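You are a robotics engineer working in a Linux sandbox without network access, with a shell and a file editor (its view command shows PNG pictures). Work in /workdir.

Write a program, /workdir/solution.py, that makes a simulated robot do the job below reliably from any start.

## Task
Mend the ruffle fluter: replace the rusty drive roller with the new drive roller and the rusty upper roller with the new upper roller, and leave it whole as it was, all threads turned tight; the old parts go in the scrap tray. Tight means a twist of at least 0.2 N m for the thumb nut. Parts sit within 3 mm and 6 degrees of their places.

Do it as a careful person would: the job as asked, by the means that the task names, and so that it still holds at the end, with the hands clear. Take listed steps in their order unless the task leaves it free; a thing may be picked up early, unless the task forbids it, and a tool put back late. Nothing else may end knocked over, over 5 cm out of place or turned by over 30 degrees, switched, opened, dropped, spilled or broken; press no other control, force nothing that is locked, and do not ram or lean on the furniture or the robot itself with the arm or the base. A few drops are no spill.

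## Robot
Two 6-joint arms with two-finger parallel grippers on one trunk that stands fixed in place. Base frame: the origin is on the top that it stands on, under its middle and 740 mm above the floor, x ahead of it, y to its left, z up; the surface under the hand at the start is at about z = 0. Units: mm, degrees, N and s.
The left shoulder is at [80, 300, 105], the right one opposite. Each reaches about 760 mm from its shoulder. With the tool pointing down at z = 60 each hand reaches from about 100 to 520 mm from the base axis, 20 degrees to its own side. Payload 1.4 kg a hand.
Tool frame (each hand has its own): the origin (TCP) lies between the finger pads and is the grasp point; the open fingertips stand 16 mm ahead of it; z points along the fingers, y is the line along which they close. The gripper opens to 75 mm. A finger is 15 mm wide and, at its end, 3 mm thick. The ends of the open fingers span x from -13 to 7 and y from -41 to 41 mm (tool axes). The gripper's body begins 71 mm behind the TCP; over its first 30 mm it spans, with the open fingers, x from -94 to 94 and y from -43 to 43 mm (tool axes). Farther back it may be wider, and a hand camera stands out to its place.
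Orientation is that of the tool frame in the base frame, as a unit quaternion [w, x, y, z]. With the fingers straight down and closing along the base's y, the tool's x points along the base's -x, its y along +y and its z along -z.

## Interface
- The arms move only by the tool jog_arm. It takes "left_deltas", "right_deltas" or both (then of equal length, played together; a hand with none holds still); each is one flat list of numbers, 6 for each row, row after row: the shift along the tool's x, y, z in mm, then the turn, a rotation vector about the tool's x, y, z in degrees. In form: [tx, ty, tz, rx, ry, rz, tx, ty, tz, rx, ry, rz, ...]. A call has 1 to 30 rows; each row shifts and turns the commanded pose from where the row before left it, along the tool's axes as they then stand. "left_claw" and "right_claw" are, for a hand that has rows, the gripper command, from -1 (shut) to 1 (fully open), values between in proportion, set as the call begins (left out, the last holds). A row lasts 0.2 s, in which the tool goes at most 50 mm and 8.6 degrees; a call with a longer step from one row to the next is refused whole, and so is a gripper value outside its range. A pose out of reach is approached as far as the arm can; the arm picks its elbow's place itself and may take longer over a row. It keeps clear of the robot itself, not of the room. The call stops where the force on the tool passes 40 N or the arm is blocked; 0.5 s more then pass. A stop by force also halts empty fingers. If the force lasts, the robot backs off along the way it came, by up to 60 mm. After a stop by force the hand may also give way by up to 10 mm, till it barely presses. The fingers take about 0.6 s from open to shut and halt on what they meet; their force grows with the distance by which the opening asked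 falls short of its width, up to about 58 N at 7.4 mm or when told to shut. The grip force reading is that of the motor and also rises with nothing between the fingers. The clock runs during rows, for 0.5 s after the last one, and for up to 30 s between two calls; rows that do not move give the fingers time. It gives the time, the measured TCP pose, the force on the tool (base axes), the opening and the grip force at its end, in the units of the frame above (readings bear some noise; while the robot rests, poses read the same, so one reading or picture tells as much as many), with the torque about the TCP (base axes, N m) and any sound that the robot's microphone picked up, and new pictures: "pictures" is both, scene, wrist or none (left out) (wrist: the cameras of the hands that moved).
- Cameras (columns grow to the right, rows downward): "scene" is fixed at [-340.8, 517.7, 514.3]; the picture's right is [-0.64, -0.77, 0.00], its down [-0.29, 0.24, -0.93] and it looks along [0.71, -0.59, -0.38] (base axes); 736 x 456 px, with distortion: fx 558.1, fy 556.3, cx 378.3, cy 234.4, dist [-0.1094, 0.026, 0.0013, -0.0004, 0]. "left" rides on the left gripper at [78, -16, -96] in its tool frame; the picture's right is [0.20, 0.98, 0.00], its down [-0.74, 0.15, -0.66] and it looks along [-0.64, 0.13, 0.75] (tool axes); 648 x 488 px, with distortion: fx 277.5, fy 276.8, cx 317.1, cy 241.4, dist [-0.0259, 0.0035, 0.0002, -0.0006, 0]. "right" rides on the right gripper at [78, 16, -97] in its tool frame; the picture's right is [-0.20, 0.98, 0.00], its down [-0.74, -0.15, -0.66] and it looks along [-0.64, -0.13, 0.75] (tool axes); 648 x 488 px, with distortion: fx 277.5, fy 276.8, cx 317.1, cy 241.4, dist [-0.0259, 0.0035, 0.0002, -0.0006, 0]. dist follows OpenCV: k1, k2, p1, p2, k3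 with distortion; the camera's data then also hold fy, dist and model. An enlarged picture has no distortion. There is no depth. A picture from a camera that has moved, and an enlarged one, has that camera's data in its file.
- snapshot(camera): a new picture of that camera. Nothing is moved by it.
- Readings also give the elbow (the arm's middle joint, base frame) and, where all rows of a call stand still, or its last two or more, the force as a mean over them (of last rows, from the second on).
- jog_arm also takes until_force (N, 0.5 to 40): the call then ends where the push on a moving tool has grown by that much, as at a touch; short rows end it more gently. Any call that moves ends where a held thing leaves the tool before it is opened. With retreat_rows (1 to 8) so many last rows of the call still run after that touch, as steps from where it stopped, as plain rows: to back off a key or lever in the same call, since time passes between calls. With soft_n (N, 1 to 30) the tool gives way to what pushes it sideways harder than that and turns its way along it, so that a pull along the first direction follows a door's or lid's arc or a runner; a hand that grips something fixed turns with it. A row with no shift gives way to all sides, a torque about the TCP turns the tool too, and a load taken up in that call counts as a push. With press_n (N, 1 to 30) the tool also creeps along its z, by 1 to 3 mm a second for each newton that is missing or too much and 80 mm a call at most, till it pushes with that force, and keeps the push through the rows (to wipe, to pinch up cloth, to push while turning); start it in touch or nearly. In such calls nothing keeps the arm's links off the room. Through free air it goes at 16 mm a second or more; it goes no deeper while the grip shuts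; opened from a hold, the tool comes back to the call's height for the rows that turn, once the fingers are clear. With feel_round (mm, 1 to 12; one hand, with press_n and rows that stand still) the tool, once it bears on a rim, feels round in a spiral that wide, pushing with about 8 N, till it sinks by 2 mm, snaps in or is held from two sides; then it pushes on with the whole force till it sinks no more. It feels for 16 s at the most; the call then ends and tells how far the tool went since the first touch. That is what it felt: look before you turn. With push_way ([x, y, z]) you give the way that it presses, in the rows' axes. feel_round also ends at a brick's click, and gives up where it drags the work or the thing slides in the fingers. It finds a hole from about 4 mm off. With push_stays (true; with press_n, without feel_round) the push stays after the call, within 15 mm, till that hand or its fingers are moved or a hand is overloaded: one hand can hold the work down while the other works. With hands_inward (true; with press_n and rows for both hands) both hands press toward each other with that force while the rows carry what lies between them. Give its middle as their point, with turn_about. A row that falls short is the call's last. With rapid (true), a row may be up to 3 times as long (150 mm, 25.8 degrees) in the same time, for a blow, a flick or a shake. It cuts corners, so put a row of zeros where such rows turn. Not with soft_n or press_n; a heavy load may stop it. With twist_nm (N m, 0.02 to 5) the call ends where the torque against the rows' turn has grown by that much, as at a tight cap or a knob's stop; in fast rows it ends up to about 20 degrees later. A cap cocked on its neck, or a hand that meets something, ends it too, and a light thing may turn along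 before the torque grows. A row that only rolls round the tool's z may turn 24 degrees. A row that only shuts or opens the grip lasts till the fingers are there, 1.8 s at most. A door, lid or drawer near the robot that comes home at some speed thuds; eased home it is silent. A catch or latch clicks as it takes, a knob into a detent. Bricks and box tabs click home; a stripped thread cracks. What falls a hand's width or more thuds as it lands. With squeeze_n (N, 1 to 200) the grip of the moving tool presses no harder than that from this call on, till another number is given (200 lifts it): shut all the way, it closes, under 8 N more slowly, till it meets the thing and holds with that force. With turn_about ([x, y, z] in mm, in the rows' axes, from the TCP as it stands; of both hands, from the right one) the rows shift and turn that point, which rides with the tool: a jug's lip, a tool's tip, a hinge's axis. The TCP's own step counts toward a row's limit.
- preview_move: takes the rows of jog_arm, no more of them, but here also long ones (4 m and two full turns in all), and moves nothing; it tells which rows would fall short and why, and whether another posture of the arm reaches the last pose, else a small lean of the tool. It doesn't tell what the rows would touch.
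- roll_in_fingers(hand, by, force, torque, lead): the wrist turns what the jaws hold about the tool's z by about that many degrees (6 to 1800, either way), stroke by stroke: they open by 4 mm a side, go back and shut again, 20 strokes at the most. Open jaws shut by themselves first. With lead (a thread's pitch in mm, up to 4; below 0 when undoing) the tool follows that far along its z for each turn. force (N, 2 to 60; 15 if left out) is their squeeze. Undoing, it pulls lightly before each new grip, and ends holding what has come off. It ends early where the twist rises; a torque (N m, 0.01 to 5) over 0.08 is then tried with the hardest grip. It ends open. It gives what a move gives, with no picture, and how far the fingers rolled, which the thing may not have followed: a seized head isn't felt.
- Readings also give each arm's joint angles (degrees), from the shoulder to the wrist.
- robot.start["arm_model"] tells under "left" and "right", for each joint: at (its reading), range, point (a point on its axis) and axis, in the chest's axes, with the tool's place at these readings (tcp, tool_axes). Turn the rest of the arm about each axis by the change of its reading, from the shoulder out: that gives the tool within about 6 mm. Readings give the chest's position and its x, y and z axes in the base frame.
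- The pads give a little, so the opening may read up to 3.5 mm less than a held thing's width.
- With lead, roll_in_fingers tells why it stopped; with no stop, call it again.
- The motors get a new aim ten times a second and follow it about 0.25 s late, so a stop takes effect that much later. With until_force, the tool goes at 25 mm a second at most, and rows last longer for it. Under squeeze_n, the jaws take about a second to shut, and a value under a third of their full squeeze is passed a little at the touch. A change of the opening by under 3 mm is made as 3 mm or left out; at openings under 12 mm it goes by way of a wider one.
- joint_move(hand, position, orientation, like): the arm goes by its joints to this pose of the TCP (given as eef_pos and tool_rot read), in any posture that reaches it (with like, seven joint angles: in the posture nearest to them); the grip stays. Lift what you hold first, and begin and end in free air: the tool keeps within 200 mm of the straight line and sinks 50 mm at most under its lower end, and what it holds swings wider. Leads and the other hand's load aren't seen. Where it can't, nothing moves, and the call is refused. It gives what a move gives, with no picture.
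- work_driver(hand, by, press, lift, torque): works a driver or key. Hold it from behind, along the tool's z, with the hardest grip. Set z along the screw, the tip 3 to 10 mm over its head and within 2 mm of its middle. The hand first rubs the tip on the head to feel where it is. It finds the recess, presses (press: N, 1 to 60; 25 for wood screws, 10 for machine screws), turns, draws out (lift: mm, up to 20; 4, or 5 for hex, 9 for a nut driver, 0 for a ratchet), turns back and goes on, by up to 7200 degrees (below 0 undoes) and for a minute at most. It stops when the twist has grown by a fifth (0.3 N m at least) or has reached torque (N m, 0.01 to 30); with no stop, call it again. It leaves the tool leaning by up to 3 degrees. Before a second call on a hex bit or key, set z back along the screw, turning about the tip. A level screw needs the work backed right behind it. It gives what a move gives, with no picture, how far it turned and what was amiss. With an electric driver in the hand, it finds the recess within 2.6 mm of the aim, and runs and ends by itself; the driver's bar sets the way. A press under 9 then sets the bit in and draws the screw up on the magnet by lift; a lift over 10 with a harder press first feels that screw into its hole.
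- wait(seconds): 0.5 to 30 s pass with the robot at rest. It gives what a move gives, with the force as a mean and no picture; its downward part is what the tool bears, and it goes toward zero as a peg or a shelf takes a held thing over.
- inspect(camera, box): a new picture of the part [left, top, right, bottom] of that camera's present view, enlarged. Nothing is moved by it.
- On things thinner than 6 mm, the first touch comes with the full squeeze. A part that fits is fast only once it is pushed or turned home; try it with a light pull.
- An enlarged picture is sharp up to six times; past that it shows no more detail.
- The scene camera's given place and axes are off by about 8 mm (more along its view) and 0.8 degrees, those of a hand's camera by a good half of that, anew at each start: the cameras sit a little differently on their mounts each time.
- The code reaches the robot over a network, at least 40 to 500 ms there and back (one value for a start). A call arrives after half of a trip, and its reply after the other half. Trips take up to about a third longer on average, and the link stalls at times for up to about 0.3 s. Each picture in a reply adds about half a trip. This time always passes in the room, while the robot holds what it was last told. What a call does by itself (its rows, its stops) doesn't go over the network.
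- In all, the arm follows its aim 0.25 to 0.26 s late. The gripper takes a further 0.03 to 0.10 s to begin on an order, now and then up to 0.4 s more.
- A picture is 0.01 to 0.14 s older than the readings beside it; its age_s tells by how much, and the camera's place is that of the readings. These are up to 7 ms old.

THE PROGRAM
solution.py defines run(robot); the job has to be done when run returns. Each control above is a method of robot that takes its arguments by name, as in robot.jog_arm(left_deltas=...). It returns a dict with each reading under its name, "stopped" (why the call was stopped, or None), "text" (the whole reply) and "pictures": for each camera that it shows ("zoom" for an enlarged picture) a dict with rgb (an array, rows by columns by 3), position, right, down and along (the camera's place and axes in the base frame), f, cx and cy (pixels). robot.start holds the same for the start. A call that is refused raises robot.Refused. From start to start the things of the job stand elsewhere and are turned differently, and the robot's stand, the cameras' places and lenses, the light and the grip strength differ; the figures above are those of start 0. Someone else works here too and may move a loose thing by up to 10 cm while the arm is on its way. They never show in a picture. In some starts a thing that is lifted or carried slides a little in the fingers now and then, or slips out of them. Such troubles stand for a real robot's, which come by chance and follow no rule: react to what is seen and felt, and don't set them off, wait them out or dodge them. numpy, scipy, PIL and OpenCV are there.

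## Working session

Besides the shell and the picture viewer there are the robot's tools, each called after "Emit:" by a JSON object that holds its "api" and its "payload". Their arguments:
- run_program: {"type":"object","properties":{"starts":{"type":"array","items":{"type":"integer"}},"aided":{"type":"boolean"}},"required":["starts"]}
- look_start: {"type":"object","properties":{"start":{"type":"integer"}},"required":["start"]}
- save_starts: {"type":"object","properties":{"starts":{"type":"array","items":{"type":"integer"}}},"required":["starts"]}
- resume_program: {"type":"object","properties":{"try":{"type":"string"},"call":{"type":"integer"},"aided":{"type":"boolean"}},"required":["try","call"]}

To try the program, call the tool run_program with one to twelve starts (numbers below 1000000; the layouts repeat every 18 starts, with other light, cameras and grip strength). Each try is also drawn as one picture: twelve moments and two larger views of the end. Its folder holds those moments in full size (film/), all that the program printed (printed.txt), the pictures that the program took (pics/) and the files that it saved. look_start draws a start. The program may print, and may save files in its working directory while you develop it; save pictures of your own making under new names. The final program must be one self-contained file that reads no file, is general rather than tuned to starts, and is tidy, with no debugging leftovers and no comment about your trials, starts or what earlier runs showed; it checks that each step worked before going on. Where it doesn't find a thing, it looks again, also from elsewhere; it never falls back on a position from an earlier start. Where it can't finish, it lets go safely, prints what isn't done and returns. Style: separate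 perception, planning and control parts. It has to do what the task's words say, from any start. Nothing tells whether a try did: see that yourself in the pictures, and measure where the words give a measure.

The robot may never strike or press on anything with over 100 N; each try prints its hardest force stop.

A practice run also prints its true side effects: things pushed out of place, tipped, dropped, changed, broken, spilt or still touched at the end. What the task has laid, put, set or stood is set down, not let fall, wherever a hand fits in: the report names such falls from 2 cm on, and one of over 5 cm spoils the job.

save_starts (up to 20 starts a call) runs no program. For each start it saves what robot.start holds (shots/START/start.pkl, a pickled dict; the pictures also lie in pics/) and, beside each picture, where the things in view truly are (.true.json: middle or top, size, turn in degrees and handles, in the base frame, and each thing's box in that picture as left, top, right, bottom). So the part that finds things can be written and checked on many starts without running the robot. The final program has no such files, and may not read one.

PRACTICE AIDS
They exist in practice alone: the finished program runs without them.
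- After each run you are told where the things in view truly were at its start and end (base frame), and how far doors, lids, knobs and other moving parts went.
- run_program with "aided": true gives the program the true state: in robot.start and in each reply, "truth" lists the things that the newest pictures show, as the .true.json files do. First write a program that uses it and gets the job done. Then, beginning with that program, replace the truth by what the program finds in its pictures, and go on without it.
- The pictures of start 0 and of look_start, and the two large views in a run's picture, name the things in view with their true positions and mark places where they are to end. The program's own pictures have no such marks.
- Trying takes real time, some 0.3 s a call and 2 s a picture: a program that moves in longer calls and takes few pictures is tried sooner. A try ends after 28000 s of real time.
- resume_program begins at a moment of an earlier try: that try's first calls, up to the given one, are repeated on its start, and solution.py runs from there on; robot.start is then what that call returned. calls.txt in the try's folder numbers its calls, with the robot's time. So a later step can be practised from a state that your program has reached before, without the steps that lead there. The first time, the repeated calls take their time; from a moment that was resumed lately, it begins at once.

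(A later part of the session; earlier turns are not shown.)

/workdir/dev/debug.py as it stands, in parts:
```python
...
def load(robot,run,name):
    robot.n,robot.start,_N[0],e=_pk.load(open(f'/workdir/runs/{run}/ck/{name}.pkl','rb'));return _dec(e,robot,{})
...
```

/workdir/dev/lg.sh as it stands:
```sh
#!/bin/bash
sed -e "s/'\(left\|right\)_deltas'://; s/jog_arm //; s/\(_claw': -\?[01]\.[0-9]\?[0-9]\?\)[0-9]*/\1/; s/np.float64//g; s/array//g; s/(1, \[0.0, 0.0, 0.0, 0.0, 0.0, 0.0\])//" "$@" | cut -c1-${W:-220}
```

```bash
cd /workdir && cat > dev/jumps.py <<'E'
import pickle,glob,sys,os,numpy as np
for run in sorted(glob.glob(f'/workdir/runs/{sys.argv[1]}*')):
    last={};print(os.path.basename(run))
    for f in sorted(glob.glob(run+'/rec/*.pkl')):
        name,kw,o=pickle.load(open(f,'rb'));n=int(f[-8:-4])
        hands=[np.array(o[h+'_eef_pos']) for h in('left','right') if h+'_eef_pos' in o]
        for t in o.get('truth',[]):
            if 'centre' not in t or 'nut' in t['name']: continue
            c=np.array(t['centre']);k=t['name']
            if k in last and np.linalg.norm(c-last[k][1])>12 and c[2]<40 and last[k][1][2]<40 and n-last[k][0]>0 and (not hands or min(np.linalg.norm(h-c) for h in hands)>40):
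                print('  ',k,last[k][0],last[k][1],'->',n,c,t.get('yaw'),t.get('tilt'))
            last[k]=(n,c)
E
python3 dev/jumps.py 025; python3 dev/jumps.py 022; python3 dev/jumps.py 020 | head -30; grep -c . runs/025_start28/calls.txt; W=200 dev/lg.sh runs/025_start28/log.txt | sed -n 715,800p
```

```text
025_start19
   fabric remnant 1 [ 625. -660.   15.] -> 2 [345. 560.  15.] -88.0 0
   fabric remnant 2 [ 625. -660.   15.] -> 3 [345. 560.  15.] -88.0 0
   fabric remnant 3 [ 625. -660.   15.] -> 4 [345. 560.  15.] -88.0 0
   fabric remnant 4 [625. 560.  15.] -> 5 [ 345. -660.   15.] -93.0 0
   fabric remnant 10 [ 345. -660.   15.] -> 11 [345. 560.  15.] -88.0 0
   fabric remnant 11 [625. 560.  15.] -> 12 [345. 560.  15.] -88.0 0
   fabric remnant 12 [625. 560.  15.] -> 13 [345. 560.  15.] -88.0 0
   fabric remnant 13 [625. 560.  15.] -> 14 [345. 560.  15.] -88.0 0
   fabric remnant 14 [625. 560.  15.] -> 15 [345. 560.  15.] -88.0 0
   fabric remnant 15 [625. 560.  15.] -> 16 [345. 560.  15.] -88.0 0
   fabric remnant 16 [625. 560.  15.] -> 17 [345. 560.  15.] -88.0 0
   fabric remnant 17 [625. 560.  15.] -> 18 [345. 560.  15.] -88.0 0
   fabric remnant 18 [625. 560.  15.] -> 19 [345. 560.  15.] -88.0 0
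   fabric remnant 19 [625. 560.  15.] -> 20 [345. 560.  15.] -88.0 0
   fabric remnant 20 [625. 560.  15.] -> 21 [345. 560.  15.] -88.0 0
   fabric remnant 21 [625. 560.  15.] -> 22 [345. 560.  15.] -88.0 0
   fabric remnant 22 [625. 560.  15.] -> 23 [345. 560.  15.] -88.0 0
   fabric remnant 23 [625. 560.  15.] -> 24 [345. 560.  15.] -88.0 0
   fabric remnant 24 [625. 560.  15.] -> 25 [345. 560.  15.] -88.0 0
   fabric remnant 25 [625. 560.  15.] -> 26 [ 345. -660.   15.] -93.0 0
   fabric remnant 26 [345. 560.  15.] -> 27 [ 345. -660.   15.] -93.0 0
   fabric remnant 27 [345. 560.  15.] -> 28 [ 345. -660.   15.] -93.0 0
   fabric remnant 28 [345. 560.  15.] -> 29 [ 345. -660.   15.] -93.0 0
   fabric remnant 29 [345. 560.  15.] -> 30 [ 345. -660.   15.] -93.0 0
   fabric remnant 30 [345. 560.  15.] -> 31 [ 345. -660.   15.] -93.0 0
   fabric remnant 162 [ 345. -660.   15.] -> 163 [345. 560.  15.] -88.0 0
   fabric remnant 163 [625. 560.  15.] -> 164 [345. 560.  15.] -88.0 0
   fabric remnant 164 [625. 560.  15.] -> 165 [345. 560.  15.] -88.0 0
   fabric remnant 165 [625. 560.  15.] -> 166 [345. 560.  15.] -88.0 0
   fabric remnant 166 [625. 560.  15.] -> 167 [345. 560.  15.] -88.0 0
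   fabric remnant 167 [625. 560.  15.] -> 168 [345. 560.  15.] -88.0 0
   fabric remnant 168 [625. 560.  15.] -> 169 [345. 560.  15.] -88.0 0
   fabric remnant 169 [625. 560.  15.] -> 170 [345. 560.  15.] -88.0 0
   fabric remnant 170 [625. 560.  15.] -> 171 [345. 560.  15.] -88.0 0
   fabric remnant 171 [625. 560.  15.] -> 172 [345. 560.  15.] -88.0 0
   fabric remnant 172 [625. 560.  15.] -> 173 [345. 560.  15.] -88.0 0
   fabric remnant 173 [625. 560.  15.] -> 174 [345. 560.  15.] -88.0 0
   fabric remnant 174 [625. 560.  15.] -> 175 [345. 560.  15.] -88.0 0
   fabric remnant 175 [625. 560.  15.] -> 176 [345. 560.  15.] -88.0 0
   fabric remnant 176 [625. 560.  15.] -> 177 [345. 560.  15.] -88.0 0
   fabric remnant 177 [625. 560.  15.] -> 178 [345. 560.  15.] -88.0 0
   fabric remnant 178 [625. 560.  15.] -> 179 [345. 560.  15.] -88.0 0
   fabric remnant 179 [625. 560.  15.] -> 180 [345. 560.  15.] -88.0 0
   fabric remnant 180 [625. 560.  15.] -> 181 [345. 560.  15.] -88.0 0
   fabric remnant 181 [625. 560.  15.] -> 182 [345. 560.  15.] -88.0 0
   fabric remnant 182 [625. 560.  15.] -> 183 [345. 560.  15.] -88.0 0
   fabric remnant 183 [625. 560.  15.] -> 184 [345. 560.  15.] -88.0 0
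   fabric remnant 184 [625. 560.  15.] -> 185 [345. 560.  15.] -88.0 0
   fabric remnant 185 [625. 560.  15.] -> 186 [345. 560.  15.] -88.0 0
   fabric remnant 186 [625. 560.  15.] -> 187 [345. 560.  15.] -88.0 0
   fabric remnant 187 [625. 560.  15.] -> 188 [345. 560.  15.] -88.0 0
   fabric remnant 188 [625. 560.  15.] -> 189 [345. 560.  15.] -88.0 0
   fabric remnant 189 [625. 560.  15.] -> 190 [345. 560.  15.] -88.0 0
   fabric remnant 190 [625. 560.  15.] -> 191 [345. 560.  15.] -88.0 0
   fabric remnant 191 [625. 560.  15.] -> 192 [345. 560.  15.] -88.0 0
   fabric remnant 192 [625. 560.  15.] -> 193 [345. 560.  15.] -88.0 0
   fabric remnant 193 [625. 560.  15.] -> 194 [345. 560.  15.] -88.0 0
   fabric remnant 194 [625. 560.  15.] -> 195 [345. 560.  15.] -88.0 0
   fabric remnant 195 [625. 560.  15.] -> 196 [345. 560.  15.] -88.0 0
   fabric remnant 196 [625. 560.  15.] -> 197 [345. 560.  15.] -88.0 0
   fabric remnant 197 [625. 560.  15.] -> 198 [345. 560.  15.] -88.0 0
   fabric remnant 198 [625. 560.  15.] -> 199 [345. 560.  15.] -88.0 0
   fabric remnant 199 [625. 560.  15.] -> 200 [345. 560.  15.] -88.0 0
   fabric remnant 200 [625. 560.  15.] -> 201 [345. 560.  15.] -88.0 0
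   fabric remnant 201 [625. 560.  15.] -> 202 [345. 560.  15.] -88.0 0
   fabric remnant 202 [625. 560.  15.] -> 203 [345. 560.  15.] -88.0 0
   fabric remnant 203 [625. 560.  15.] -> 204 [345. 560.  15.] -88.0 0
   fabric remnant 204 [625. 560.  15.] -> 205 [345. 560.  15.] -88.0 0
   fabric remnant 205 [625. 560.  15.] -> 206 [345. 560.  15.] -88.0 0
   fabric remnant 206 [625. 560.  15.] -> 207 [345. 560.  15.] -88.0 0
   fabric remnant 207 [625. 560.  15.] -> 208 [345. 560.  15.] -88.0 0
   fabric remnant 208 [625. 560.  15.] -> 209 [345. 560.  15.] -88.0 0
   fabric remnant 209 [625. 560.  15.] -> 210 [345. 560.  15.] -88.0 0
   fabric remnant 210 [625. 560.  15.] -> 211 [345. 560.  15.] -88.0 0
   fabric remnant 211 [625. 560.  15.] -> 212 [345. 560.  15.] -88.0 0
   fabric remnant 212 [625. 560.  15.] -> 213 [345. 560.  15.] -88.0 0
   fabric remnant 213 [625. 560.  15.] -> 214 [345. 560.  15.] -88.0 0
   fabric remnant 214 [625. 560.  15.] -> 215 [345. 560.  15.] -88.0 0
   fabric remnant 215 [625. 560.  15.] -> 216 [345. 560.  15.] -88.0 0
   fabric remnant 216 [625. 560.  15.] -> 217 [345. 560.  15.] -88.0 0
   fabric remnant 217 [625. 560.  15.] -> 218 [345. 560.  15.] -88.0 0
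   fabric remnant 218 [625. 560.  15.] -> 219 [345. 560.  15.] -88.0 0
   fabric remnant 219 [625. 560.  15.] -> 220 [345. 560.  15.] -88.0 0
   fabric remnant 220 [625. 560.  15.] -> 221 [345. 560.  15.] -88.0 0
   fabric remnant 221 [625. 560.  15.] -> 222 [345. 560.  15.] -88.0 0
   fabric remnant 222 [625. 560.  15.] -> 223 [345. 560.  15.] -88.0 0
   fabric remnant 223 [625. 560.  15.] -> 224 [345. 560.  15.] -88.0 0
   fabric remnant 224 [625. 560.  15.] -> 225 [345. 560.  15.] -88.0 0
   fabric remnant 225 [625. 560.  15.] -> 226 [345. 560.  15.] -88.0 0
   fabric remnant 226 [625. 560.  15.] -> 227 [345. 560.  15.] -88.0 0
   fabric remnant 227 [625. 560.  15.] -> 228 [345. 560.  15.] -88.0 0
   fabric remnant 228 [625. 560.  15.] -> 229 [345. 560.  15.] -88.0 0
   fabric remnant 229 [625. 560.  15.] -> 230 [345. 560.  15.] -88.0 0
   fabric remnant 230 [625. 560.  15.] -> 231 [345. 560.  15.] -88.0 0
   fabric remnant 231 [625. 560.  15.] -> 232 [345. 560.  15.] -88.0 0
   fabric remnant 232 [625. 560.  15.] -> 233 [345. 560.  15.] -88.0 0
   fabric remnant 233 [625. 560.  15.] -> 234 [345. 560.  15.] -88.0 0
   fabric remnant 234 [625. 560.  15.] -> 235 [345. 560.  15.] -88.0 0
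   fabric remnant 235 [625. 560.  15.] -> 236 [345. 560.  15.] -88.0 0
   fabric remnant 236 [625. 560.  15.] -> 237 [345. 560.  15.] -88.0 0
   fabric remnant 237 [625. 560.  15.] -> 238 [345. 560.  15.] -88.0 0
   fabric remnant 238 [625. 560.  15.] -> 239 [345. 560.  15.] -88.0 0
   fabric remnant 239 [625. 560.  15.] -> 240 [345. 560.  15.] -88.0 0
   fabric remnant 240 [625. 560.  15.] -> 241 [345. 560.  15.] -88.0 0
   fabric remnant 241 [625. 560.  15.] -> 242 [345. 560.  15.] -88.0 0
   fabric remnant 242 [625. 560.  15.] -> 243 [345. 560.  15.] -88.0 0
   fabric remnant 243 [625. 560.  15.] -> 244 [345. 560.  15.] -88.0 0
   fabric remnant 244 [625. 560.  15.] -> 245 [345. 560.  15.] -88.0 0
   fabric remnant 245 [625. 560.  15.] -> 246 [345. 560.  15.] -88.0 0
   fabric remnant 246 [625. 560.  15.] -> 247 [345. 560.  15.] -88.0 0
   fabric remnant 247 [625. 560.  15.] -> 248 [345. 560.  15.] -88.0 0
   fabric remnant 248 [625. 560.  15.] -> 249 [345. 560.  15.] -88.0 0
   fabric remnant 249 [625. 560.  15.] -> 250 [345. 560.  15.] -88.0 0
   fabric remnant 250 [625. 560.  15.] -> 251 [345. 560.  15.] -88.0 0
   fabric remnant 251 [625. 560.  15.] -> 252 [345. 560.  15.] -88.0 0
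   fabric remnant 252 [625. 560.  15.] -> 253 [345. 560.  15.] -88.0 0
   fabric remnant 253 [625. 560.  15.] -> 254 [345. 560.  15.] -88.0 0
   fabric remnant 254 [625. 560.  15.] -> 255 [345. 560.  15.] -88.0 0
   fabric remnant 255 [625. 560.  15.] -> 256 [345. 560.  15.] -88.0 0
   fabric remnant 256 [625. 560.  15.] -> 257 [345. 560.  15.] -88.0 0
   fabric remnant 257 [625. 560.  15.] -> 258 [345. 560.  15.] -88.0 0
   fabric remnant 258 [625. 560.  15.] -> 259 [345. 560.  15.] -88.0 0
   fabric remnant 259 [625. 560.  15.] -> 260 [345. 560.  15.] -88.0 0
   fabric remnant 260 [625. 560.  15.] -> 261 [345. 560.  15.] -88.0 0
   fabric remnant 261 [625. 560.  15.] -> 262 [345. 560.  15.] -88.0 0
   fabric remnant 262 [625. 560.  15.] -> 263 [345. 560.  15.] -88.0 0
   fabric remnant 263 [625. 560.  15.] -> 264 [345. 560.  15.] -88.0 0
   fabric remnant 264 [625. 560.  15.] -> 265 [345. 560.  15.] -88.0 0
   fabric remnant 265 [625. 560.  15.] -> 266 [345. 560.  15.] -88.0 0
   fabric remnant 266 [625. 560.  15.] -> 267 [345. 560.  15.] -88.0 0
   fabric remnant 267 [625. 560.  15.] -> 268 [345. 560.  15.] -88.0 0
   fabric remnant 268 [625. 560.  15.] -> 269 [345. 560.  15.] -88.0 0
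   fabric remnant 269 [ 625. -660.   15.] -> 270 [345. 560.  15.] -88.0 0
   fabric remnant 270 [ 625. -660.   15.] -> 271 [345. 560.  15.] -88.0 0
   fabric remnant 271 [ 625. -660.   15.] -> 272 [345. 560.  15.] -88.0 0
   fabric remnant 272 [625. 560.  15.] -> 273 [345. 560.  15.] -88.0 0
   fabric remnant 273 [625. 560.  15.] -> 274 [345. 560.  15.] -88.0 0
   fabric remnant 274 [625. 560.  15.] -> 275 [345. 560.  15.] -88.0 0
   fabric remnant 275 [625. 560.  15.] -> 276 [345. 560.  15.] -88.0 0
   fabric remnant 276 [625. 560.  15.] -> 277 [345. 560.  15.] -88.0 0
   fabric remnant 277 [625. 560.  15.] -> 278 [345. 560.  15.] -88.0 0
   fabric remnant 278 [625. 560.  15.] -> 279 [345. 560.  15.] -88.0 0
   fabric remnant 279 [625. 560.  15.] -> 280 [345. 560.  15.] -88.0 0
   fabric remnant 280 [625. 560.  15.] -> 281 [345. 560.  15.] -88.0 0
   fabric remnant 281 [625. 560.  15.] -> 282 [345. 560.  15.] -88.0 0
   fabric remnant 282 [625. 560.  15.] -> 283 [345. 560.  15.] -88.0 0
   fabric remnant 283 [625. 560.  15.] -> 284 [345. 560.  15.] -88.0 0
   fabric remnant 284 [625. 560.  15.] -> 285 [345. 560.  15.] -88.0 0
   fabric remnant 285 [625. 560.  15.] -> 286 [345. 560.  15.] -88.0 0
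   fabric remnant 286 [625. 560.  15.] -> 287 [345. 560.  15.] -88.0 0
   fabric remnant 287 [625. 560.  15.] -> 288 [345. 560.  15.] -88.0 0
   fabric remnant 288 [625. 560.  15.] -> 289 [345. 560.  15.] -88.0 0
   fabric remnant 289 [625. 560.  15.] -> 290 [345. 560.  15.] -88.0 0
   fabric remnant 290 [625. 560.  15.] -> 291 [345. 560.  15.] -88.0 0
   fabric remnant 291 [625. 560.  15.] -> 292 [345. 560.  15.] -88.0 0
   fabric remnant 292 [625. 560.  15.] -> 293 [345. 560.  15.] -88.0 0
   fabric remnant 293 [625. 560.  15.] -> 294 [345. 560.  15.] -88.0 0
   fabric remnant 294 [625. 560.  15.] -> 295 [345. 560.  15.] -88.0 0
   fabric remnant 295 [625. 560.  15.] -> 296 [345. 560.  15.] -88.0 0
   fabric remnant 296 [625. 560.  15.] -> 297 [345. 560.  15.] -88.0 0
   fabric remnant 297 [625. 560.  15.] -> 298 [345. 560.  15.] -88.0 0
   fabric remnant 298 [625. 560.  15.] -> 299 [345. 560.  15.] -88.0 0
   fabric remnant 299 [625. 560.  15.] -> 300 [345. 560.  15.] -88.0 0
   fabric remnant 300 [625. 560.  15.] -> 301 [345. 560.  15.] -88.0 0
   fabric remnant 301 [625. 560.  15.] -> 302 [345. 560.  15.] -88.0 0
   fabric remnant 302 [625. 560.  15.] -> 303 [ 345. -660.   15.] -93.0 0
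   fabric remnant 303 [345. 560.  15.] -> 304 [ 345. -660.   15.] -93.0 0
   fabric remnant 304 [345. 560.  15.] -> 305 [ 345. -660.   15.] -93.0 0
   fabric remnant 305 [345. 560.  15.] -> 306 [ 345. -660.   15.] -93.0 0
   fabric remnant 306 [345. 560.  15.] -> 307 [ 345. -660.   15.] -93.0 0
   fabric remnant 307 [345. 560.  15.] -> 308 [ 345. -660.   15.] -93.0 0
   fabric remnant 308 [345. 560.  15.] -> 309 [ 345. -660.   15.] -93.0 0
   fabric remnant 309 [345. 560.  15.] -> 310 [ 345. -660.   15.] -93.0 0
   fabric remnant 332 [625. 560.  15.] -> 333 [ 345. -660.   15.] -93.0 0
   fabric remnant 333 [625. 560.  15.] -> 334 [345. 560.  15.] -88.0 0
   fabric remnant 334 [625. 560.  15.] -> 335 [345. 560.  15.] -88.0 0
   fabric remnant 335 [625. 560.  15.] -> 336 [345. 560.  15.] -88.0 0
   fabric remnant 336 [625. 560.  15.] -> 337 [345. 560.  15.] -88.0 0
   fabric remnant 337 [625. 560.  15.] -> 338 [345. 560.  15.] -88.0 0
   fabric remnant 338 [625. 560.  15.] -> 339 [345. 560.  15.] -88.0 0
   fabric remnant 339 [625. 560.  15.] -> 340 [345. 560.  15.] -88.0 0
   fabric remnant 340 [625. 560.  15.] -> 341 [345. 560.  15.] -88.0 0
   fabric remnant 341 [625. 560.  15.] -> 342 [ 345. -660.   15.] -93.0 0
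   fabric remnant 358 [ 345. -660.   15.] -> 359 [345. 560.  15.] -88.0 0
   fabric remnant 359 [625. 560.  15.] -> 360 [345. 560.  15.] -88.0 0
   fabric remnant 360 [625. 560.  15.] -> 361 [345. 560.  15.] -88.0 0
   fabric remnant 361 [625. 560.  15.] -> 362 [345. 560.  15.] -88.0 0
   fabric remnant 362 [625. 560.  15.] -> 363 [345. 560.  15.] -88.0 0
   fabric remnant 363 [625. 560.  15.] -> 364 [345. 560.  15.] -88.0 0
   fabric remnant 364 [625. 560.  15.] -> 365 [345. 560.  15.] -88.0 0
   fabric remnant 365 [625. 560.  15.] -> 366 [345. 560.  15.] -88.0 0
   fabric remnant 366 [625. 560.  15.] -> 367 [345. 560.  15.] -88.0 0
   fabric remnant 367 [625. 560.  15.] -> 368 [345. 560.  15.] -88.0 0
   fabric remnant 368 [625. 560.  15.] -> 369 [345. 560.  15.] -88.0 0
   fabric remnant 369 [625. 560.  15.] -> 370 [345. 560.  15.] -88.0 0
   fabric remnant 370 [625. 560.  15.] -> 371 [345. 560.  15.] -88.0 0
   fabric remnant 371 [625. 560.  15.] -> 372 [345. 560.  15.] -88.0 0
   fabric remnant 372 [625. 560.  15.] -> 373 [345. 560.  15.] -88.0 0
   fabric remnant 373 [625. 560.  15.] -> 374 [345. 560.  15.] -88.0 0
   fabric remnant 374 [625. 560.  15.] -> 375 [345. 560.  15.] -88.0 0
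   fabric remnant 375 [625. 560.  15.] -> 376 [345. 560.  15.] -88.0 0
   fabric remnant 376 [625. 560.  15.] -> 377 [345. 560.  15.] -88.0 0
   fabric remnant 377 [625. 560.  15.] -> 378 [345. 560.  15.] -88.0 0
   fabric remnant 378 [625. 560.  15.] -> 379 [345. 560.  15.] -88.0 0
   fabric remnant 379 [625. 560.  15.] -> 380 [345. 560.  15.] -88.0 0
   fabric remnant 380 [625. 560.  15.] -> 381 [345. 560.  15.] -88.0 0
   fabric remnant 381 [625. 560.  15.] -> 382 [345. 560.  15.] -88.0 0
   fabric remnant 382 [625. 560.  15.] -> 383 [345. 560.  15.] -88.0 0
   fabric remnant 383 [625. 560.  15.] -> 384 [345. 560.  15.] -88.0 0
   fabric remnant 384 [625. 560.  15.] -> 385 [345. 560.  15.] -88.0 0
   fabric remnant 385 [625. 560.  15.] -> 386 [345. 560.  15.] -88.0 0
< truncated lines 213-7976 >
...[575. 610.  15.] -> 591 [295. 610.  15.] -88.0 0
   fabric remnant 591 [575. 610.  15.] -> 592 [295. 610.  15.] -88.0 0
   fabric remnant 592 [575. 610.  15.] -> 593 [295. 610.  15.] -88.0 0
   fabric remnant 593 [575. 610.  15.] -> 594 [295. 610.  15.] -88.0 0
   fabric remnant 594 [575. 610.  15.] -> 595 [295. 610.  15.] -88.0 0
   fabric remnant 595 [575. 610.  15.] -> 596 [295. 610.  15.] -88.0 0
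   fabric remnant 596 [575. 610.  15.] -> 597 [295. 610.  15.] -88.0 0
   fabric remnant 597 [575. 610.  15.] -> 598 [295. 610.  15.] -88.0 0
   fabric remnant 598 [575. 610.  15.] -> 599 [295. 610.  15.] -88.0 0
   fabric remnant 599 [575. 610.  15.] -> 600 [295. 610.  15.] -88.0 0
   fabric remnant 600 [575. 610.  15.] -> 601 [295. 610.  15.] -88.0 0
   fabric remnant 601 [575. 610.  15.] -> 602 [295. 610.  15.] -88.0 0
   fabric remnant 602 [575. 610.  15.] -> 603 [295. 610.  15.] -88.0 0
   fabric remnant 603 [575. 610.  15.] -> 604 [295. 610.  15.] -88.0 0
   fabric remnant 604 [575. 610.  15.] -> 605 [295. 610.  15.] -88.0 0
   fabric remnant 605 [575. 610.  15.] -> 606 [295. 610.  15.] -88.0 0
   fabric remnant 606 [575. 610.  15.] -> 607 [295. 610.  15.] -88.0 0
   fabric remnant 607 [575. 610.  15.] -> 608 [295. 610.  15.] -88.0 0
   fabric remnant 608 [575. 610.  15.] -> 609 [295. 610.  15.] -88.0 0
   fabric remnant 609 [575. 610.  15.] -> 610 [295. 610.  15.] -88.0 0
   fabric remnant 610 [575. 610.  15.] -> 611 [295. 610.  15.] -88.0 0
   fabric remnant 611 [575. 610.  15.] -> 612 [295. 610.  15.] -88.0 0
   fabric remnant 612 [575. 610.  15.] -> 613 [295. 610.  15.] -88.0 0
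   fabric remnant 613 [575. 610.  15.] -> 614 [295. 610.  15.] -88.0 0
   fabric remnant 614 [575. 610.  15.] -> 615 [295. 610.  15.] -88.0 0
   fabric remnant 615 [575. 610.  15.] -> 616 [295. 610.  15.] -88.0 0
   fabric remnant 616 [575. 610.  15.] -> 617 [295. 610.  15.] -88.0 0
   fabric remnant 617 [575. 610.  15.] -> 618 [295. 610.  15.] -88.0 0
   fabric remnant 618 [575. 610.  15.] -> 619 [295. 610.  15.] -88.0 0
   fabric remnant 619 [575. 610.  15.] -> 620 [295. 610.  15.] -88.0 0
   fabric remnant 620 [575. 610.  15.] -> 621 [295. 610.  15.] -88.0 0
   fabric remnant 621 [575. 610.  15.] -> 622 [295. 610.  15.] -88.0 0
   fabric remnant 622 [575. 610.  15.] -> 623 [295. 610.  15.] -88.0 0
   fabric remnant 623 [575. 610.  15.] -> 624 [295. 610.  15.] -88.0 0
   fabric remnant 624 [575. 610.  15.] -> 625 [295. 610.  15.] -88.0 0
   fabric remnant 625 [575. 610.  15.] -> 626 [295. 610.  15.] -88.0 0
   fabric remnant 626 [575. 610.  15.] -> 627 [295. 610.  15.] -88.0 0
   fabric remnant 627 [575. 610.  15.] -> 628 [295. 610.  15.] -88.0 0
   fabric remnant 628 [575. 610.  15.] -> 629 [295. 610.  15.] -88.0 0
   fabric remnant 629 [575. 610.  15.] -> 630 [295. 610.  15.] -88.0 0
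   fabric remnant 630 [575. 610.  15.] -> 631 [295. 610.  15.] -88.0 0
   fabric remnant 631 [575. 610.  15.] -> 632 [295. 610.  15.] -88.0 0
   fabric remnant 632 [575. 610.  15.] -> 633 [295. 610.  15.] -88.0 0
   fabric remnant 633 [575. 610.  15.] -> 634 [295. 610.  15.] -88.0 0
   fabric remnant 634 [575. 610.  15.] -> 635 [295. 610.  15.] -88.0 0
   fabric remnant 635 [575. 610.  15.] -> 636 [ 295. -610.   15.] -93.0 0
   fabric remnant 636 [ 575. -610.   15.] -> 637 [ 295. -610.   15.] -93.0 0
   fabric remnant 637 [ 575. -610.   15.] -> 638 [ 295. -610.   15.] -93.0 0
   fabric remnant 638 [ 575. -610.   15.] -> 639 [ 295. -610.   15.] -93.0 0
   fabric remnant 639 [ 575. -610.   15.] -> 640 [ 295. -610.   15.] -93.0 0
   fabric remnant 640 [ 575. -610.   15.] -> 641 [ 295. -610.   15.] -93.0 0
   fabric remnant 641 [ 575. -610.   15.] -> 642 [ 295. -610.   15.] -93.0 0
   fabric remnant 642 [ 575. -610.   15.] -> 643 [ 295. -610.   15.] -93.0 0
   fabric remnant 643 [ 575. -610.   15.] -> 644 [295. 610.  15.] -88.0 0
   fabric remnant 644 [575. 610.  15.] -> 645 [295. 610.  15.] -88.0 0
   fabric remnant 645 [575. 610.  15.] -> 646 [295. 610.  15.] -88.0 0
   fabric remnant 646 [575. 610.  15.] -> 647 [295. 610.  15.] -88.0 0
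   fabric remnant 647 [575. 610.  15.] -> 648 [295. 610.  15.] -88.0 0
   fabric remnant 648 [575. 610.  15.] -> 649 [295. 610.  15.] -88.0 0
   fabric remnant 649 [575. 610.  15.] -> 650 [295. 610.  15.] -88.0 0
   fabric remnant 650 [575. 610.  15.] -> 651 [ 295. -610.   15.] -93.0 0
   fabric remnant 651 [575. 610.  15.] -> 652 [ 295. -610.   15.] -93.0 0
   fabric remnant 652 [575. 610.  15.] -> 653 [ 295. -610.   15.] -93.0 0
   fabric remnant 653 [ 575. -610.   15.] -> 654 [ 295. -610.   15.] -93.0 0
   fabric remnant 654 [ 575. -610.   15.] -> 655 [ 295. -610.   15.] -93.0 0
   fabric remnant 655 [ 575. -610.   15.] -> 656 [ 295. -610.   15.] -93.0 0
   fabric remnant 656 [ 575. -610.   15.] -> 657 [ 295. -610.   15.] -93.0 0
   fabric remnant 657 [ 575. -610.   15.] -> 658 [ 295. -610.   15.] -93.0 0
   fabric remnant 658 [ 575. -610.   15.] -> 659 [ 295. -610.   15.] -93.0 0
   fabric remnant 659 [ 575. -610.   15.] -> 660 [ 295. -610.   15.] -93.0 0
   fabric remnant 660 [ 575. -610.   15.] -> 661 [ 295. -610.   15.] -93.0 0
   fabric remnant 661 [ 575. -610.   15.] -> 662 [ 295. -610.   15.] -93.0 0
   fabric remnant 662 [ 575. -610.   15.] -> 663 [ 295. -610.   15.] -93.0 0
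   fabric remnant 663 [ 575. -610.   15.] -> 664 [ 295. -610.   15.] -93.0 0
   fabric remnant 664 [ 575. -610.   15.] -> 665 [ 295. -610.   15.] -93.0 0
   fabric remnant 665 [ 575. -610.   15.] -> 666 [ 295. -610.   15.] -93.0 0
   fabric remnant 666 [ 575. -610.   15.] -> 667 [ 295. -610.   15.] -93.0 0
   fabric remnant 667 [ 575. -610.   15.] -> 668 [ 295. -610.   15.] -93.0 0
   fabric remnant 668 [ 575. -610.   15.] -> 669 [ 295. -610.   15.] -93.0 0
020_start4
556
>> screw_on right thumb nut
>>> pick right thumb nut ([21.0, -74.0, 95.0, 0.0, 0.0, 0.0])
>>>> reach_for right thumb nut ([21.0, -74.0, 95.0, 0.0, 0.0, 0.0])
  = transfer (right,[-0.1, -0.1, 40.5, -67.8, 163.7, 1.8],[21.0, -74.0, 95.0, 0.0, -0.0, 0.0],True)
>>>>>> withdraw left
  #485 t990.9 { (19, [55.2, 300.1, 5.4, -3.7, 3.7, -27.8])} -> p[273.9, 409.7, 178.6] F[2.6, 0.4, 1.8] M[-0.02, 0.02, 0.04] op43.7 g0.0  
  #486 t992.0 {'right_claw': 0.21,  } -> p[279.7, -393.3, 180.1] F[0.4, 0.1, 0.5] M[-0.01, 0.01, 0.02] op45.6 g0.0  
  #487 t998.9 { (30, [-3.5, 363.7, 104.3, -7.4, -1.2, -73.4])} -> p[101.7, -119.4, 86.9] F[0.3, 0.3, 2.2] M[-0.07, 0.06, -0.02] op45.6 g0.0  
  fit106 score 0.00 n58 f906 d[0. 0. 0. 0. 0. 0.] sd[5.4 5.5 1.2 0.4 0.4 3. ] 0.8s
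  = spot right thumb nut False [-149.2, -181.8, 0.0, 0.0, -0.0, 30.0]  err[-36.2, -65.8, 0.0] tilt180 
!! expect the right thumb nut is not where it was call 488
>> free_hand
  #489 t1001.2 { (1, [0.7, -1.1, -4.3, 0.1, -0.5, -0.0])} -> p[102.9, -120.7, 86.0] F[0.8, 2.8, 1.3] M[0.03, 0.1, 0.01] op45.6 g0.1  
  #490 t1002.3 {'right_claw': 0.21,  } -> p[102.8, -120.7, 86.0] F[-0.3, 2.1, 0.5] M[0.03, 0.03, -0.01] op45.6 g0.0  
  #491 t1004.2 { (5, [-6.0, 2.0, -61.1, -0.0, 0.3, 0.0])} -> p[102.4, -121.5, 145.6] F[1.2, -2.3, -2.4] M[0.12, 0.02, 0.04] op45.6 g0.0  
>> screw_on right thumb nut
>>>> search right thumb nut [-149.2, -181.8, 17.0]
>>>>>> withdraw right
  #492 t1010.6 { (27, [33.1, -362.1, -42.1, 5.0, 0.6, 72.3])} -> p[280.2, -392.4, 179.4] F[0.1, 0.5, 0.4] M[-0.03, 0.0, 0.03] op45.6 g0.1  
  #493 t1012.0 {'left_claw': 1.0,  } -> p[273.2, 409.7, 178.2] F[2.3, -0.3, 1.2] M[-0.01, 0.08, -0.02] op74.6 g0.1  
  #494 t1018.5 { (28, [-279.7, -544.9, -0.4, 13.1, -16.2, 82.6])} -> p[114.2, -82.3, 191.3] F[-0.8, 4.8, -2.5] M[0.04, 0.02, -0.02] op74.6 g0.1  
  fit107 score 0.60 n294 f278 d[ 2.4 -4.5  2.8 -0.8 -0.2 -0.2] sd[0.4 0.2 0.5 0.1 0.1 0.2] 1.2s
  fit108 score 0.00 n64 f1079 d[0. 0. 0. 0. 0. 0.] sd[5.5 5.5 4.  5.  5.  8. ] 1.1s
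  fit109 score 0.00 n64 f1079 d[0. 0. 0. 0. 0. 0.] sd[5.5 5.5 4.  5.  5.  8. ] 1.3s
  fit110 score 0.11 n57 f613 d[ 1.2  3.4  0.2 -0.8  0.2  0. ] sd[3.7 1.1 3.2 4.4 5.  8. ] 0.9s
  fit111 score 0.49 n57 f849 d[-1.6  3.6 -1.7  0.5 -0.7 -0. ] sd[1.1 1.  2.8 1.5 1.8 8. ] 0.4s
  fit112 score 0.93 n58 f849 d[-0.7 -0.2 -1.1  0.9 -0.1 -0. ] sd[0.6 1.  2.2 0.9 0.7 8. ] 0.0s
  fit113 score 0.26 n95 f849 d[-0.9 -1.7 -4.1  2.8  0.9 -0.4] sd[3.4 1.5 0.2 1.7 1.1 5.1] 0.4s
  fit114 score 0.35 n75 f849 d[-2.9  1.1 -8.7 -3.  -1.9  0.4] sd[3.2 1.5 1.4 1.9 2.9 5.1] 0.4s
  fit115 score 0.47 n72 f849 d[-3.2 -1.6 -5.9 -4.9 -3.   0.8] sd[2.9 1.  2.  1.7 3.5 5.1] 0.4s
  fit116 score 0.40 n73 f849 d[-2.6 -0.5 -6.8  1.2 -0.9 -0.2] sd[2.8 0.8 1.8 1.5 3.2 5.1] 0.5s
  fit117 score 0.36 n74 f849 d[-2.6 -0.9 -8.6  4.2 -1.  -0.6] sd[3.1 1.2 1.4 1.7 2.4 5.1] 0.4s
  fit118 score 0.29 n79 f849 d[-2.1  2.5 -7.1 -0.4 -2.2  0.1] sd[3.4 1.7 0.6 2.1 2.2 5.1] 0.4s
  fit119 score 0.30 n81 f849 d[ -1.4  -0.6 -12.9  -1.1   0.3   0.2] sd[3.3 0.9 0.5 1.4 3.5 5.1] 0.7s
  fit120 score 0.26 n86 f849 d[  0.2   0.8 -11.3   1.    1.2  -0.1] sd[3.4 0.9 0.7 1.7 3.7 5.1] 0.4s
  = sight right thumb nut True [-114.1, -117.0, 35.1, -9.4, 179.7, -1.4]  err[-1.0, -1.3, 1.1] tilt180 
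>>> pick right thumb nut ([21.0, -74.0, 95.0, 0.0, 0.0, 0.0])
>>>> reach_for right thumb nut ([21.0, -74.0, 95.0, 0.0, 0.0, 0.0])
  = transfer (right,[-4.5, -2.6, 22.9, -10.5, 39.1, 28.8],[-131.1, 88.9, 24.4, -79.2, 79.2, -0.0],False)
>>>>>> withdraw left
  #500 t1051.5 { (29, [310.8, 519.6, -9.9, -13.1, 15.8, -82.6])} -> p[279.8, 410.4, 185.2] F[5.0, 0.7, 3.5] M[0.02, 0.08, 0.06] op74.6 g0.1  
  #501 t1052.6 {'right_claw': 0.21,  } -> p[280.5, -392.9, 179.8] F[-1.3, 0.9, -0.6] M[-0.04, -0.04, -0.03] op45.6 g0.1  
  #502 t1058.0 { (22, [69.8, 269.8, 221.2, -10.6, 36.2, 34.0])} -> p[152.7, -60.3, 59.4] F[-0.1, 0.1, 2.3] M[0.01, 0.11, -0.05] op45.6 g0.1  
  fit121 score 0.98 n62 f930 d[ 3.1 -1.3  0.  -0.5 -0.3 -0.1] sd[0.5 0.6 1.4 1.2 0.9 3.1] 0.1s
  = spot right thumb nut True [-116.3, -118.4, 35.1, -9.4, 179.3, -0.5]  err[-3.1, -2.5, 1.1] tilt180 
  #504 t1060.6 { (4, [-23.7, -4.7, 36.1, -0.5, 0.6, -0.8])} -> p[149.1, -61.5, 40.4] F[3.6, -3.3, 23.8] M[-1.41, -2.55, -0.22] op45.4 g0.0  
  fit122 score 0.98 n59 f939 d[ 0.4  0.6  1.3 -0.3  0.4 -0.1] sd[0.4 0.5 1.4 1.1 0.9 1.1] 0.1s
  = spot right thumb nut True [-116.4, -118.1, 34.1, -9.4, 179.7, -0.0]  err[-3.4, -2.1, 0.1] tilt180 
  #506 t1063.0 { (3, [-14.3, -1.9, 20.0, -0.5, 0.5, -1.1])} -> p[144.3, -65.7, 45.7] F[0.4, -2.6, 4.6] M[-0.17, -0.26, -0.11] op45.4 g0.0 stopped in row 3 (right hand): the force on the tool passed it
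!! reach_for the right arm was held up call 506
>> free_hand
  #507 t1064.2 { } -> p[144.7, -65.4, 45.5] F[0.5, -2.4, 6.3] M[-0.34, -0.52, -0.13] op45.4 g0.0  stops so far: 1, the hardest at 45 N
  #508 t1065.3 {'right_claw': 0.21,  } -> p[144.7, -65.3, 45.5] F[0.5, -2.2, 5.2] M[-0.34, -0.54, -0.12] op45.4 g0.1  stops so far: 1, the hardest at 45 N
  #509 t1067.1 { (4, [41.7, 2.3, -47.9, -0.4, -0.3, -0.4])} -> p[147.1, -63.9, 96.5] F[1.4, 1.2, -2.4] M[0.06, -0.04, -0.05] op45.6 g0.0  stops so far: 1, the hardest at 45 N
>> screw_on right thumb nut
>>> pick right thumb nut ([21.0, -74.0, 95.0, 0.0, 0.0, 0.0])
>>>> reach_for right thumb nut ([21.0, -74.0, 95.0, 0.0, 0.0, 0.0])
  = transfer (right,[1.3, 5.0, 22.9, 36.5, 28.0, -100.2],[-131.1, 88.9, 24.4, 50.4, 121.8, 82.1],False)
  #510 t1084.0 {'right_claw': 0.21,  } -> p[146.6, -63.2, 97.1] F[1.5, 0.3, -1.4] M[0.03, -0.05, 0.0] op45.6 g0.1  stops so far: 1, the hardest at 45 N
  #511 t1091.0 { (30, [23.1, -37.1, -51.6, 59.9, -28.3, -122.1])} -> p[131.4, -54.5, 174.2] F[0.5, -2.2, -0.9] M[-0.04, 0.11, -0.06] op45.6 g0.0  stops so far: 1, the hardest at 45 N
  #512 t1093.1 { (6, [-31.5, 28.5, 116.3, -17.1, 25.9, -11.2])} -> p[132.0, -55.2, 49.9] F[-1.5, -6.9, 0.2] M[0.08, -0.15, -0.02] op45.6 g0.2  stops so far: 1, the hardest at 45 N
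  fit123 score 0.98 n61 f1189 d[-3.3  1.1 -1.8  0.   0.5  0. ] sd[0.6 0.8 1.5 1.7 1.1 3.1] 0.2s
  = spot right thumb nut True [-113.8, -116.6, 35.1, 9.4, -179.3, 0.2]  err[-1.0, -0.7, 1.1] tilt180 
  #514 t1095.5 { (4, [-27.4, -4.5, 38.6, -2.3, 2.5, -1.1])} -> p[133.7, -55.2, 14.5] F[-2.2, -3.7, 6.3] M[0.5, 0.24, -0.01] op45.6 g0.2  stops so far: 1, the hardest at 45 N
  fit124 score 0.93 n58 f1033 d[ 0.7  0.5 -0.5  0.3  0.2 -0.1] sd[0.5 0.7 1.3 1.5 0.9 1.2] 0.3s
  = spot right thumb nut True [-114.2, -116.5, 35.4, 9.4, -179.1, 0.7]  err[-1.4, -0.6, 1.4] tilt180 
  #516 t1097.4 { (1, [-3.7, -0.8, 4.0, -0.0, 0.8, 0.8])} -> p[133.6, -55.1, 16.3] F[-1.6, -5.0, 8.1] M[0.96, 0.09, 0.36] op45.4 g0.1  stops so far: 1, the hardest at 45 N
  #517 t1098.5 { (1, [-1.1, -0.2, 8.4, 0.3, 0.6, -0.3])} -> p[133.6, -55.3, 16.1] F[-3.3, 1.0, 14.1] M[1.4, 0.28, 0.36] op45.4 g0.2  stops so far: 1, the hardest at 45 N
  #518 t1099.6 { (1, [-4.7, -1.3, 4.7, 0.2, -0.4, -0.2])} -> p[133.8, -54.6, 15.6] F[-4.3, 2.0, 16.0] M[1.56, 0.31, 0.41] op45.1 g0.0  stops so far: 1, the hardest at 45 N
  #519 t1100.8 { (1, [-4.2, -0.5, 4.7, -0.1, -0.5, -0.4])} -> p[133.7, -54.5, 14.9] F[-4.2, -1.7, 19.6] M[2.06, 0.32, 0.4] op45.1 g0.1  stops so far: 1, the hardest at 45 N
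  #520 t1102.1 {'right_claw': -1.0,  } -> p[134.4, -54.1, 14.8] F[-2.2, 2.6, 17.7] M[1.58, 0.68, 0.09] op24.7 g50.4  stops so far: 1, the hardest at 45 N
>>>> lift right right thumb nut
  #521 t1103.4 { (2, [12.7, -0.4, -24.0, 0.7, -1.5, 0.3])} -> p[134.8, -54.4, 16.8] F[-1.7, 3.0, 6.4] M[0.47, 0.09, 0.22] op24.7 g49.9  stops so far: 1, the hardest at 45 N
>>>> set_down right right thumb nut [-131.1, 88.9, 24.4, 50.4, 121.8, 82.1]
>>>>> hover right right thumb nut [-131.1, 88.9, 49.4, 50.4, 121.8, 82.1]
  #522 t1109.1 { (23, [-70.8, 34.3, -2.1, 20.1, -44.0, 66.7])} -> p[135.8, 161.5, 31.4] F[-0.3, -5.2, 1.4] M[0.02, 0.05, 0.03] op24.7 g50.0  stops so far: 1, the hardest at 45 N
  fit125 score 0.94 n35 f811 d[ 0.1  0.   1.  -0.2  0.1 -0. ] sd[0.4 0.6 1.4 1.2 0.6 0.6] 0.1s
  = gauge right thumb nut True [-126.6, 87.6, 25.9, 52.3, 120.4, 82.6]  err[-1.3, -1.4, 1.7] tilt111 grip [13.8, -0.1, -6.6, -37.0, -27.9, 100.3]
  #524 t1111.1 { (2, [-1.1, 3.4, -10.1, 0.4, 0.4, -2.5])} -> p[131.6, 160.9, 35.4] F[0.7, -1.3, -1.3] M[0.04, 0.08, 0.0] op24.7 g50.1  stops so far: 1, the hardest at 45 N
>>>>> lower right right thumb nut [-131.1, 88.9, 24.4, 50.4, 121.8, 82.1]
  #525 t1112.7 { (3, [6.6, 3.5, 12.9, 0.2, -0.3, 1.2])} -> p[131.8, 162.5, 31.4] F[-0.6, 3.4, 5.3] M[-0.11, 0.12, 0.03] op24.7 g50.0  stops so far: 1, the hardest at 45 N
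>>>>> let_go right right thumb nut [-131.1, 88.9, 24.4, 50.4, 121.8, 82.1]
  #526 t1113.9 { (1, [-8.1, -4.0, -9.5, -0.3, -0.6, 0.1])} -> p[133.9, 162.0, 31.8] F[0.4, -3.5, -2.2] M[0.09, 0.0, -0.03] op24.7 g50.3  stops so far: 1, the hardest at 45 N
  #527 t1115.3 {'right_claw': 0.15,  } -> p[133.8, 162.1, 31.7] F[-0.1, -2.5, -1.3] M[0.03, -0.01, -0.04] op43.7 g0.2  stops so far: 1, the hardest at 45 N
  #528 t1116.9 { (3, [-24.1, -10.8, -45.3, -0.3, -0.5, 0.3])} -> p[134.6, 161.5, 75.3] F[0.7, -4.3, -2.9] M[0.13, 0.0, 0.01] op43.7 g0.1  stops so far: 1, the hardest at 45 N
  fit126 score 0.62 n61 f840 d[ 4.2 -3.2 -4.6  0.2  0.9 -0.5] sd[0.4 0.6 2.3 0.4 0.8 0.6] 2.0s
```

```bash
cd /workdir && cat > dev/jumps.py <<'E'
import pickle,glob,sys,os,numpy as np
# things of the job that changed place while no hand was near them
for run in sorted(glob.glob(f'/workdir/runs/{sys.argv[1]}*')):
    last={};out=[];touched={}
    for f in sorted(glob.glob(run+'/rec/*.pkl')):
        name,kw,o=pickle.load(open(f,'rb'));n=int(f[-8:-4])
        hands=[np.array(o[h+'_eef_pos']) for h in('left','right') if h+'_eef_pos' in o]
        T=[t for t in o.get('truth',[]) if 'centre' in t and any(w in t['name'] for w in('roller','nut','yoke','tray'))]
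        nuts=[t for t in T if 'nut' in t['name']]
        for t in T:
            c=np.array(t['centre']);k=t['name']
            if 'nut' in k:
                old=[q for q in last if 'nut' in q]
                if len(old)<2 and all(np.linalg.norm(c-last[q][1])>50 for q in old): k+=str(len(old))
                elif len(nuts)==2 and len(old)==2:
                    o2=np.array([u for u in nuts if u is not t][0]['centre']);a,b=old
                    k=a if np.linalg.norm(c-last[a][1])+np.linalg.norm(o2-last[b][1])<np.linalg.norm(c-last[b][1])+np.linalg.norm(o2-last[a][1]) else b
                else: k=min(old,key=lambda q:np.linalg.norm(c-last[q][1]))
            if k in last and np.linalg.norm(c-last[k][1])>12 and not touched.get(k): out.append(f'   {k} {last[k][0]}{last[k][1].round().tolist()}->{n}{c.round().tolist()} yaw{t.get("yaw")} tilt{t.get("tilt")}')
            last[k]=(n,c);touched[k]=False if hands else touched.get(k)
        for k,(m,c) in last.items():
            if hands and min(np.linalg.norm(h-c) for h in hands)<35: touched[k]=True
    print(os.path.basename(run),*out[:6],sep='\n')
E
python3 dev/jumps.py 02 | cut -c1-150 | head -70
```

```text
020_start4
021_start6
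022_start0
022_start5
   thumb nut0 355[143.0, 115.0, 18.0]->356[148.0, 106.0, 11.0] yaw-127.0 tilt74
022_start6
022_start7
023_start7
024_start7
025_start19
   thumb nut1 778[376.0, 3.0, 21.0]->779[388.0, 19.0, 17.0] yaw142.0 tilt180
025_start20
025_start21
025_start22
025_start23
025_start24
025_start25
025_start26
025_start27
   thumb nut1 104[142.0, 120.0, 56.0]->105[142.0, 119.0, 38.0] yaw-121.0 tilt1
   thumb nut1 106[142.0, 119.0, 38.0]->107[140.0, 124.0, 23.0] yaw-121.0 tilt2
025_start28
   thumb nut1 487[113.0, -132.0, 17.0]->488[147.0, -66.0, 17.0] yaw8.0 tilt180
025_start30
025_start34
   thumb nut1 447[172.0, -173.0, 17.0]->448[147.0, -121.0, 17.0] yaw102.0 tilt180
```

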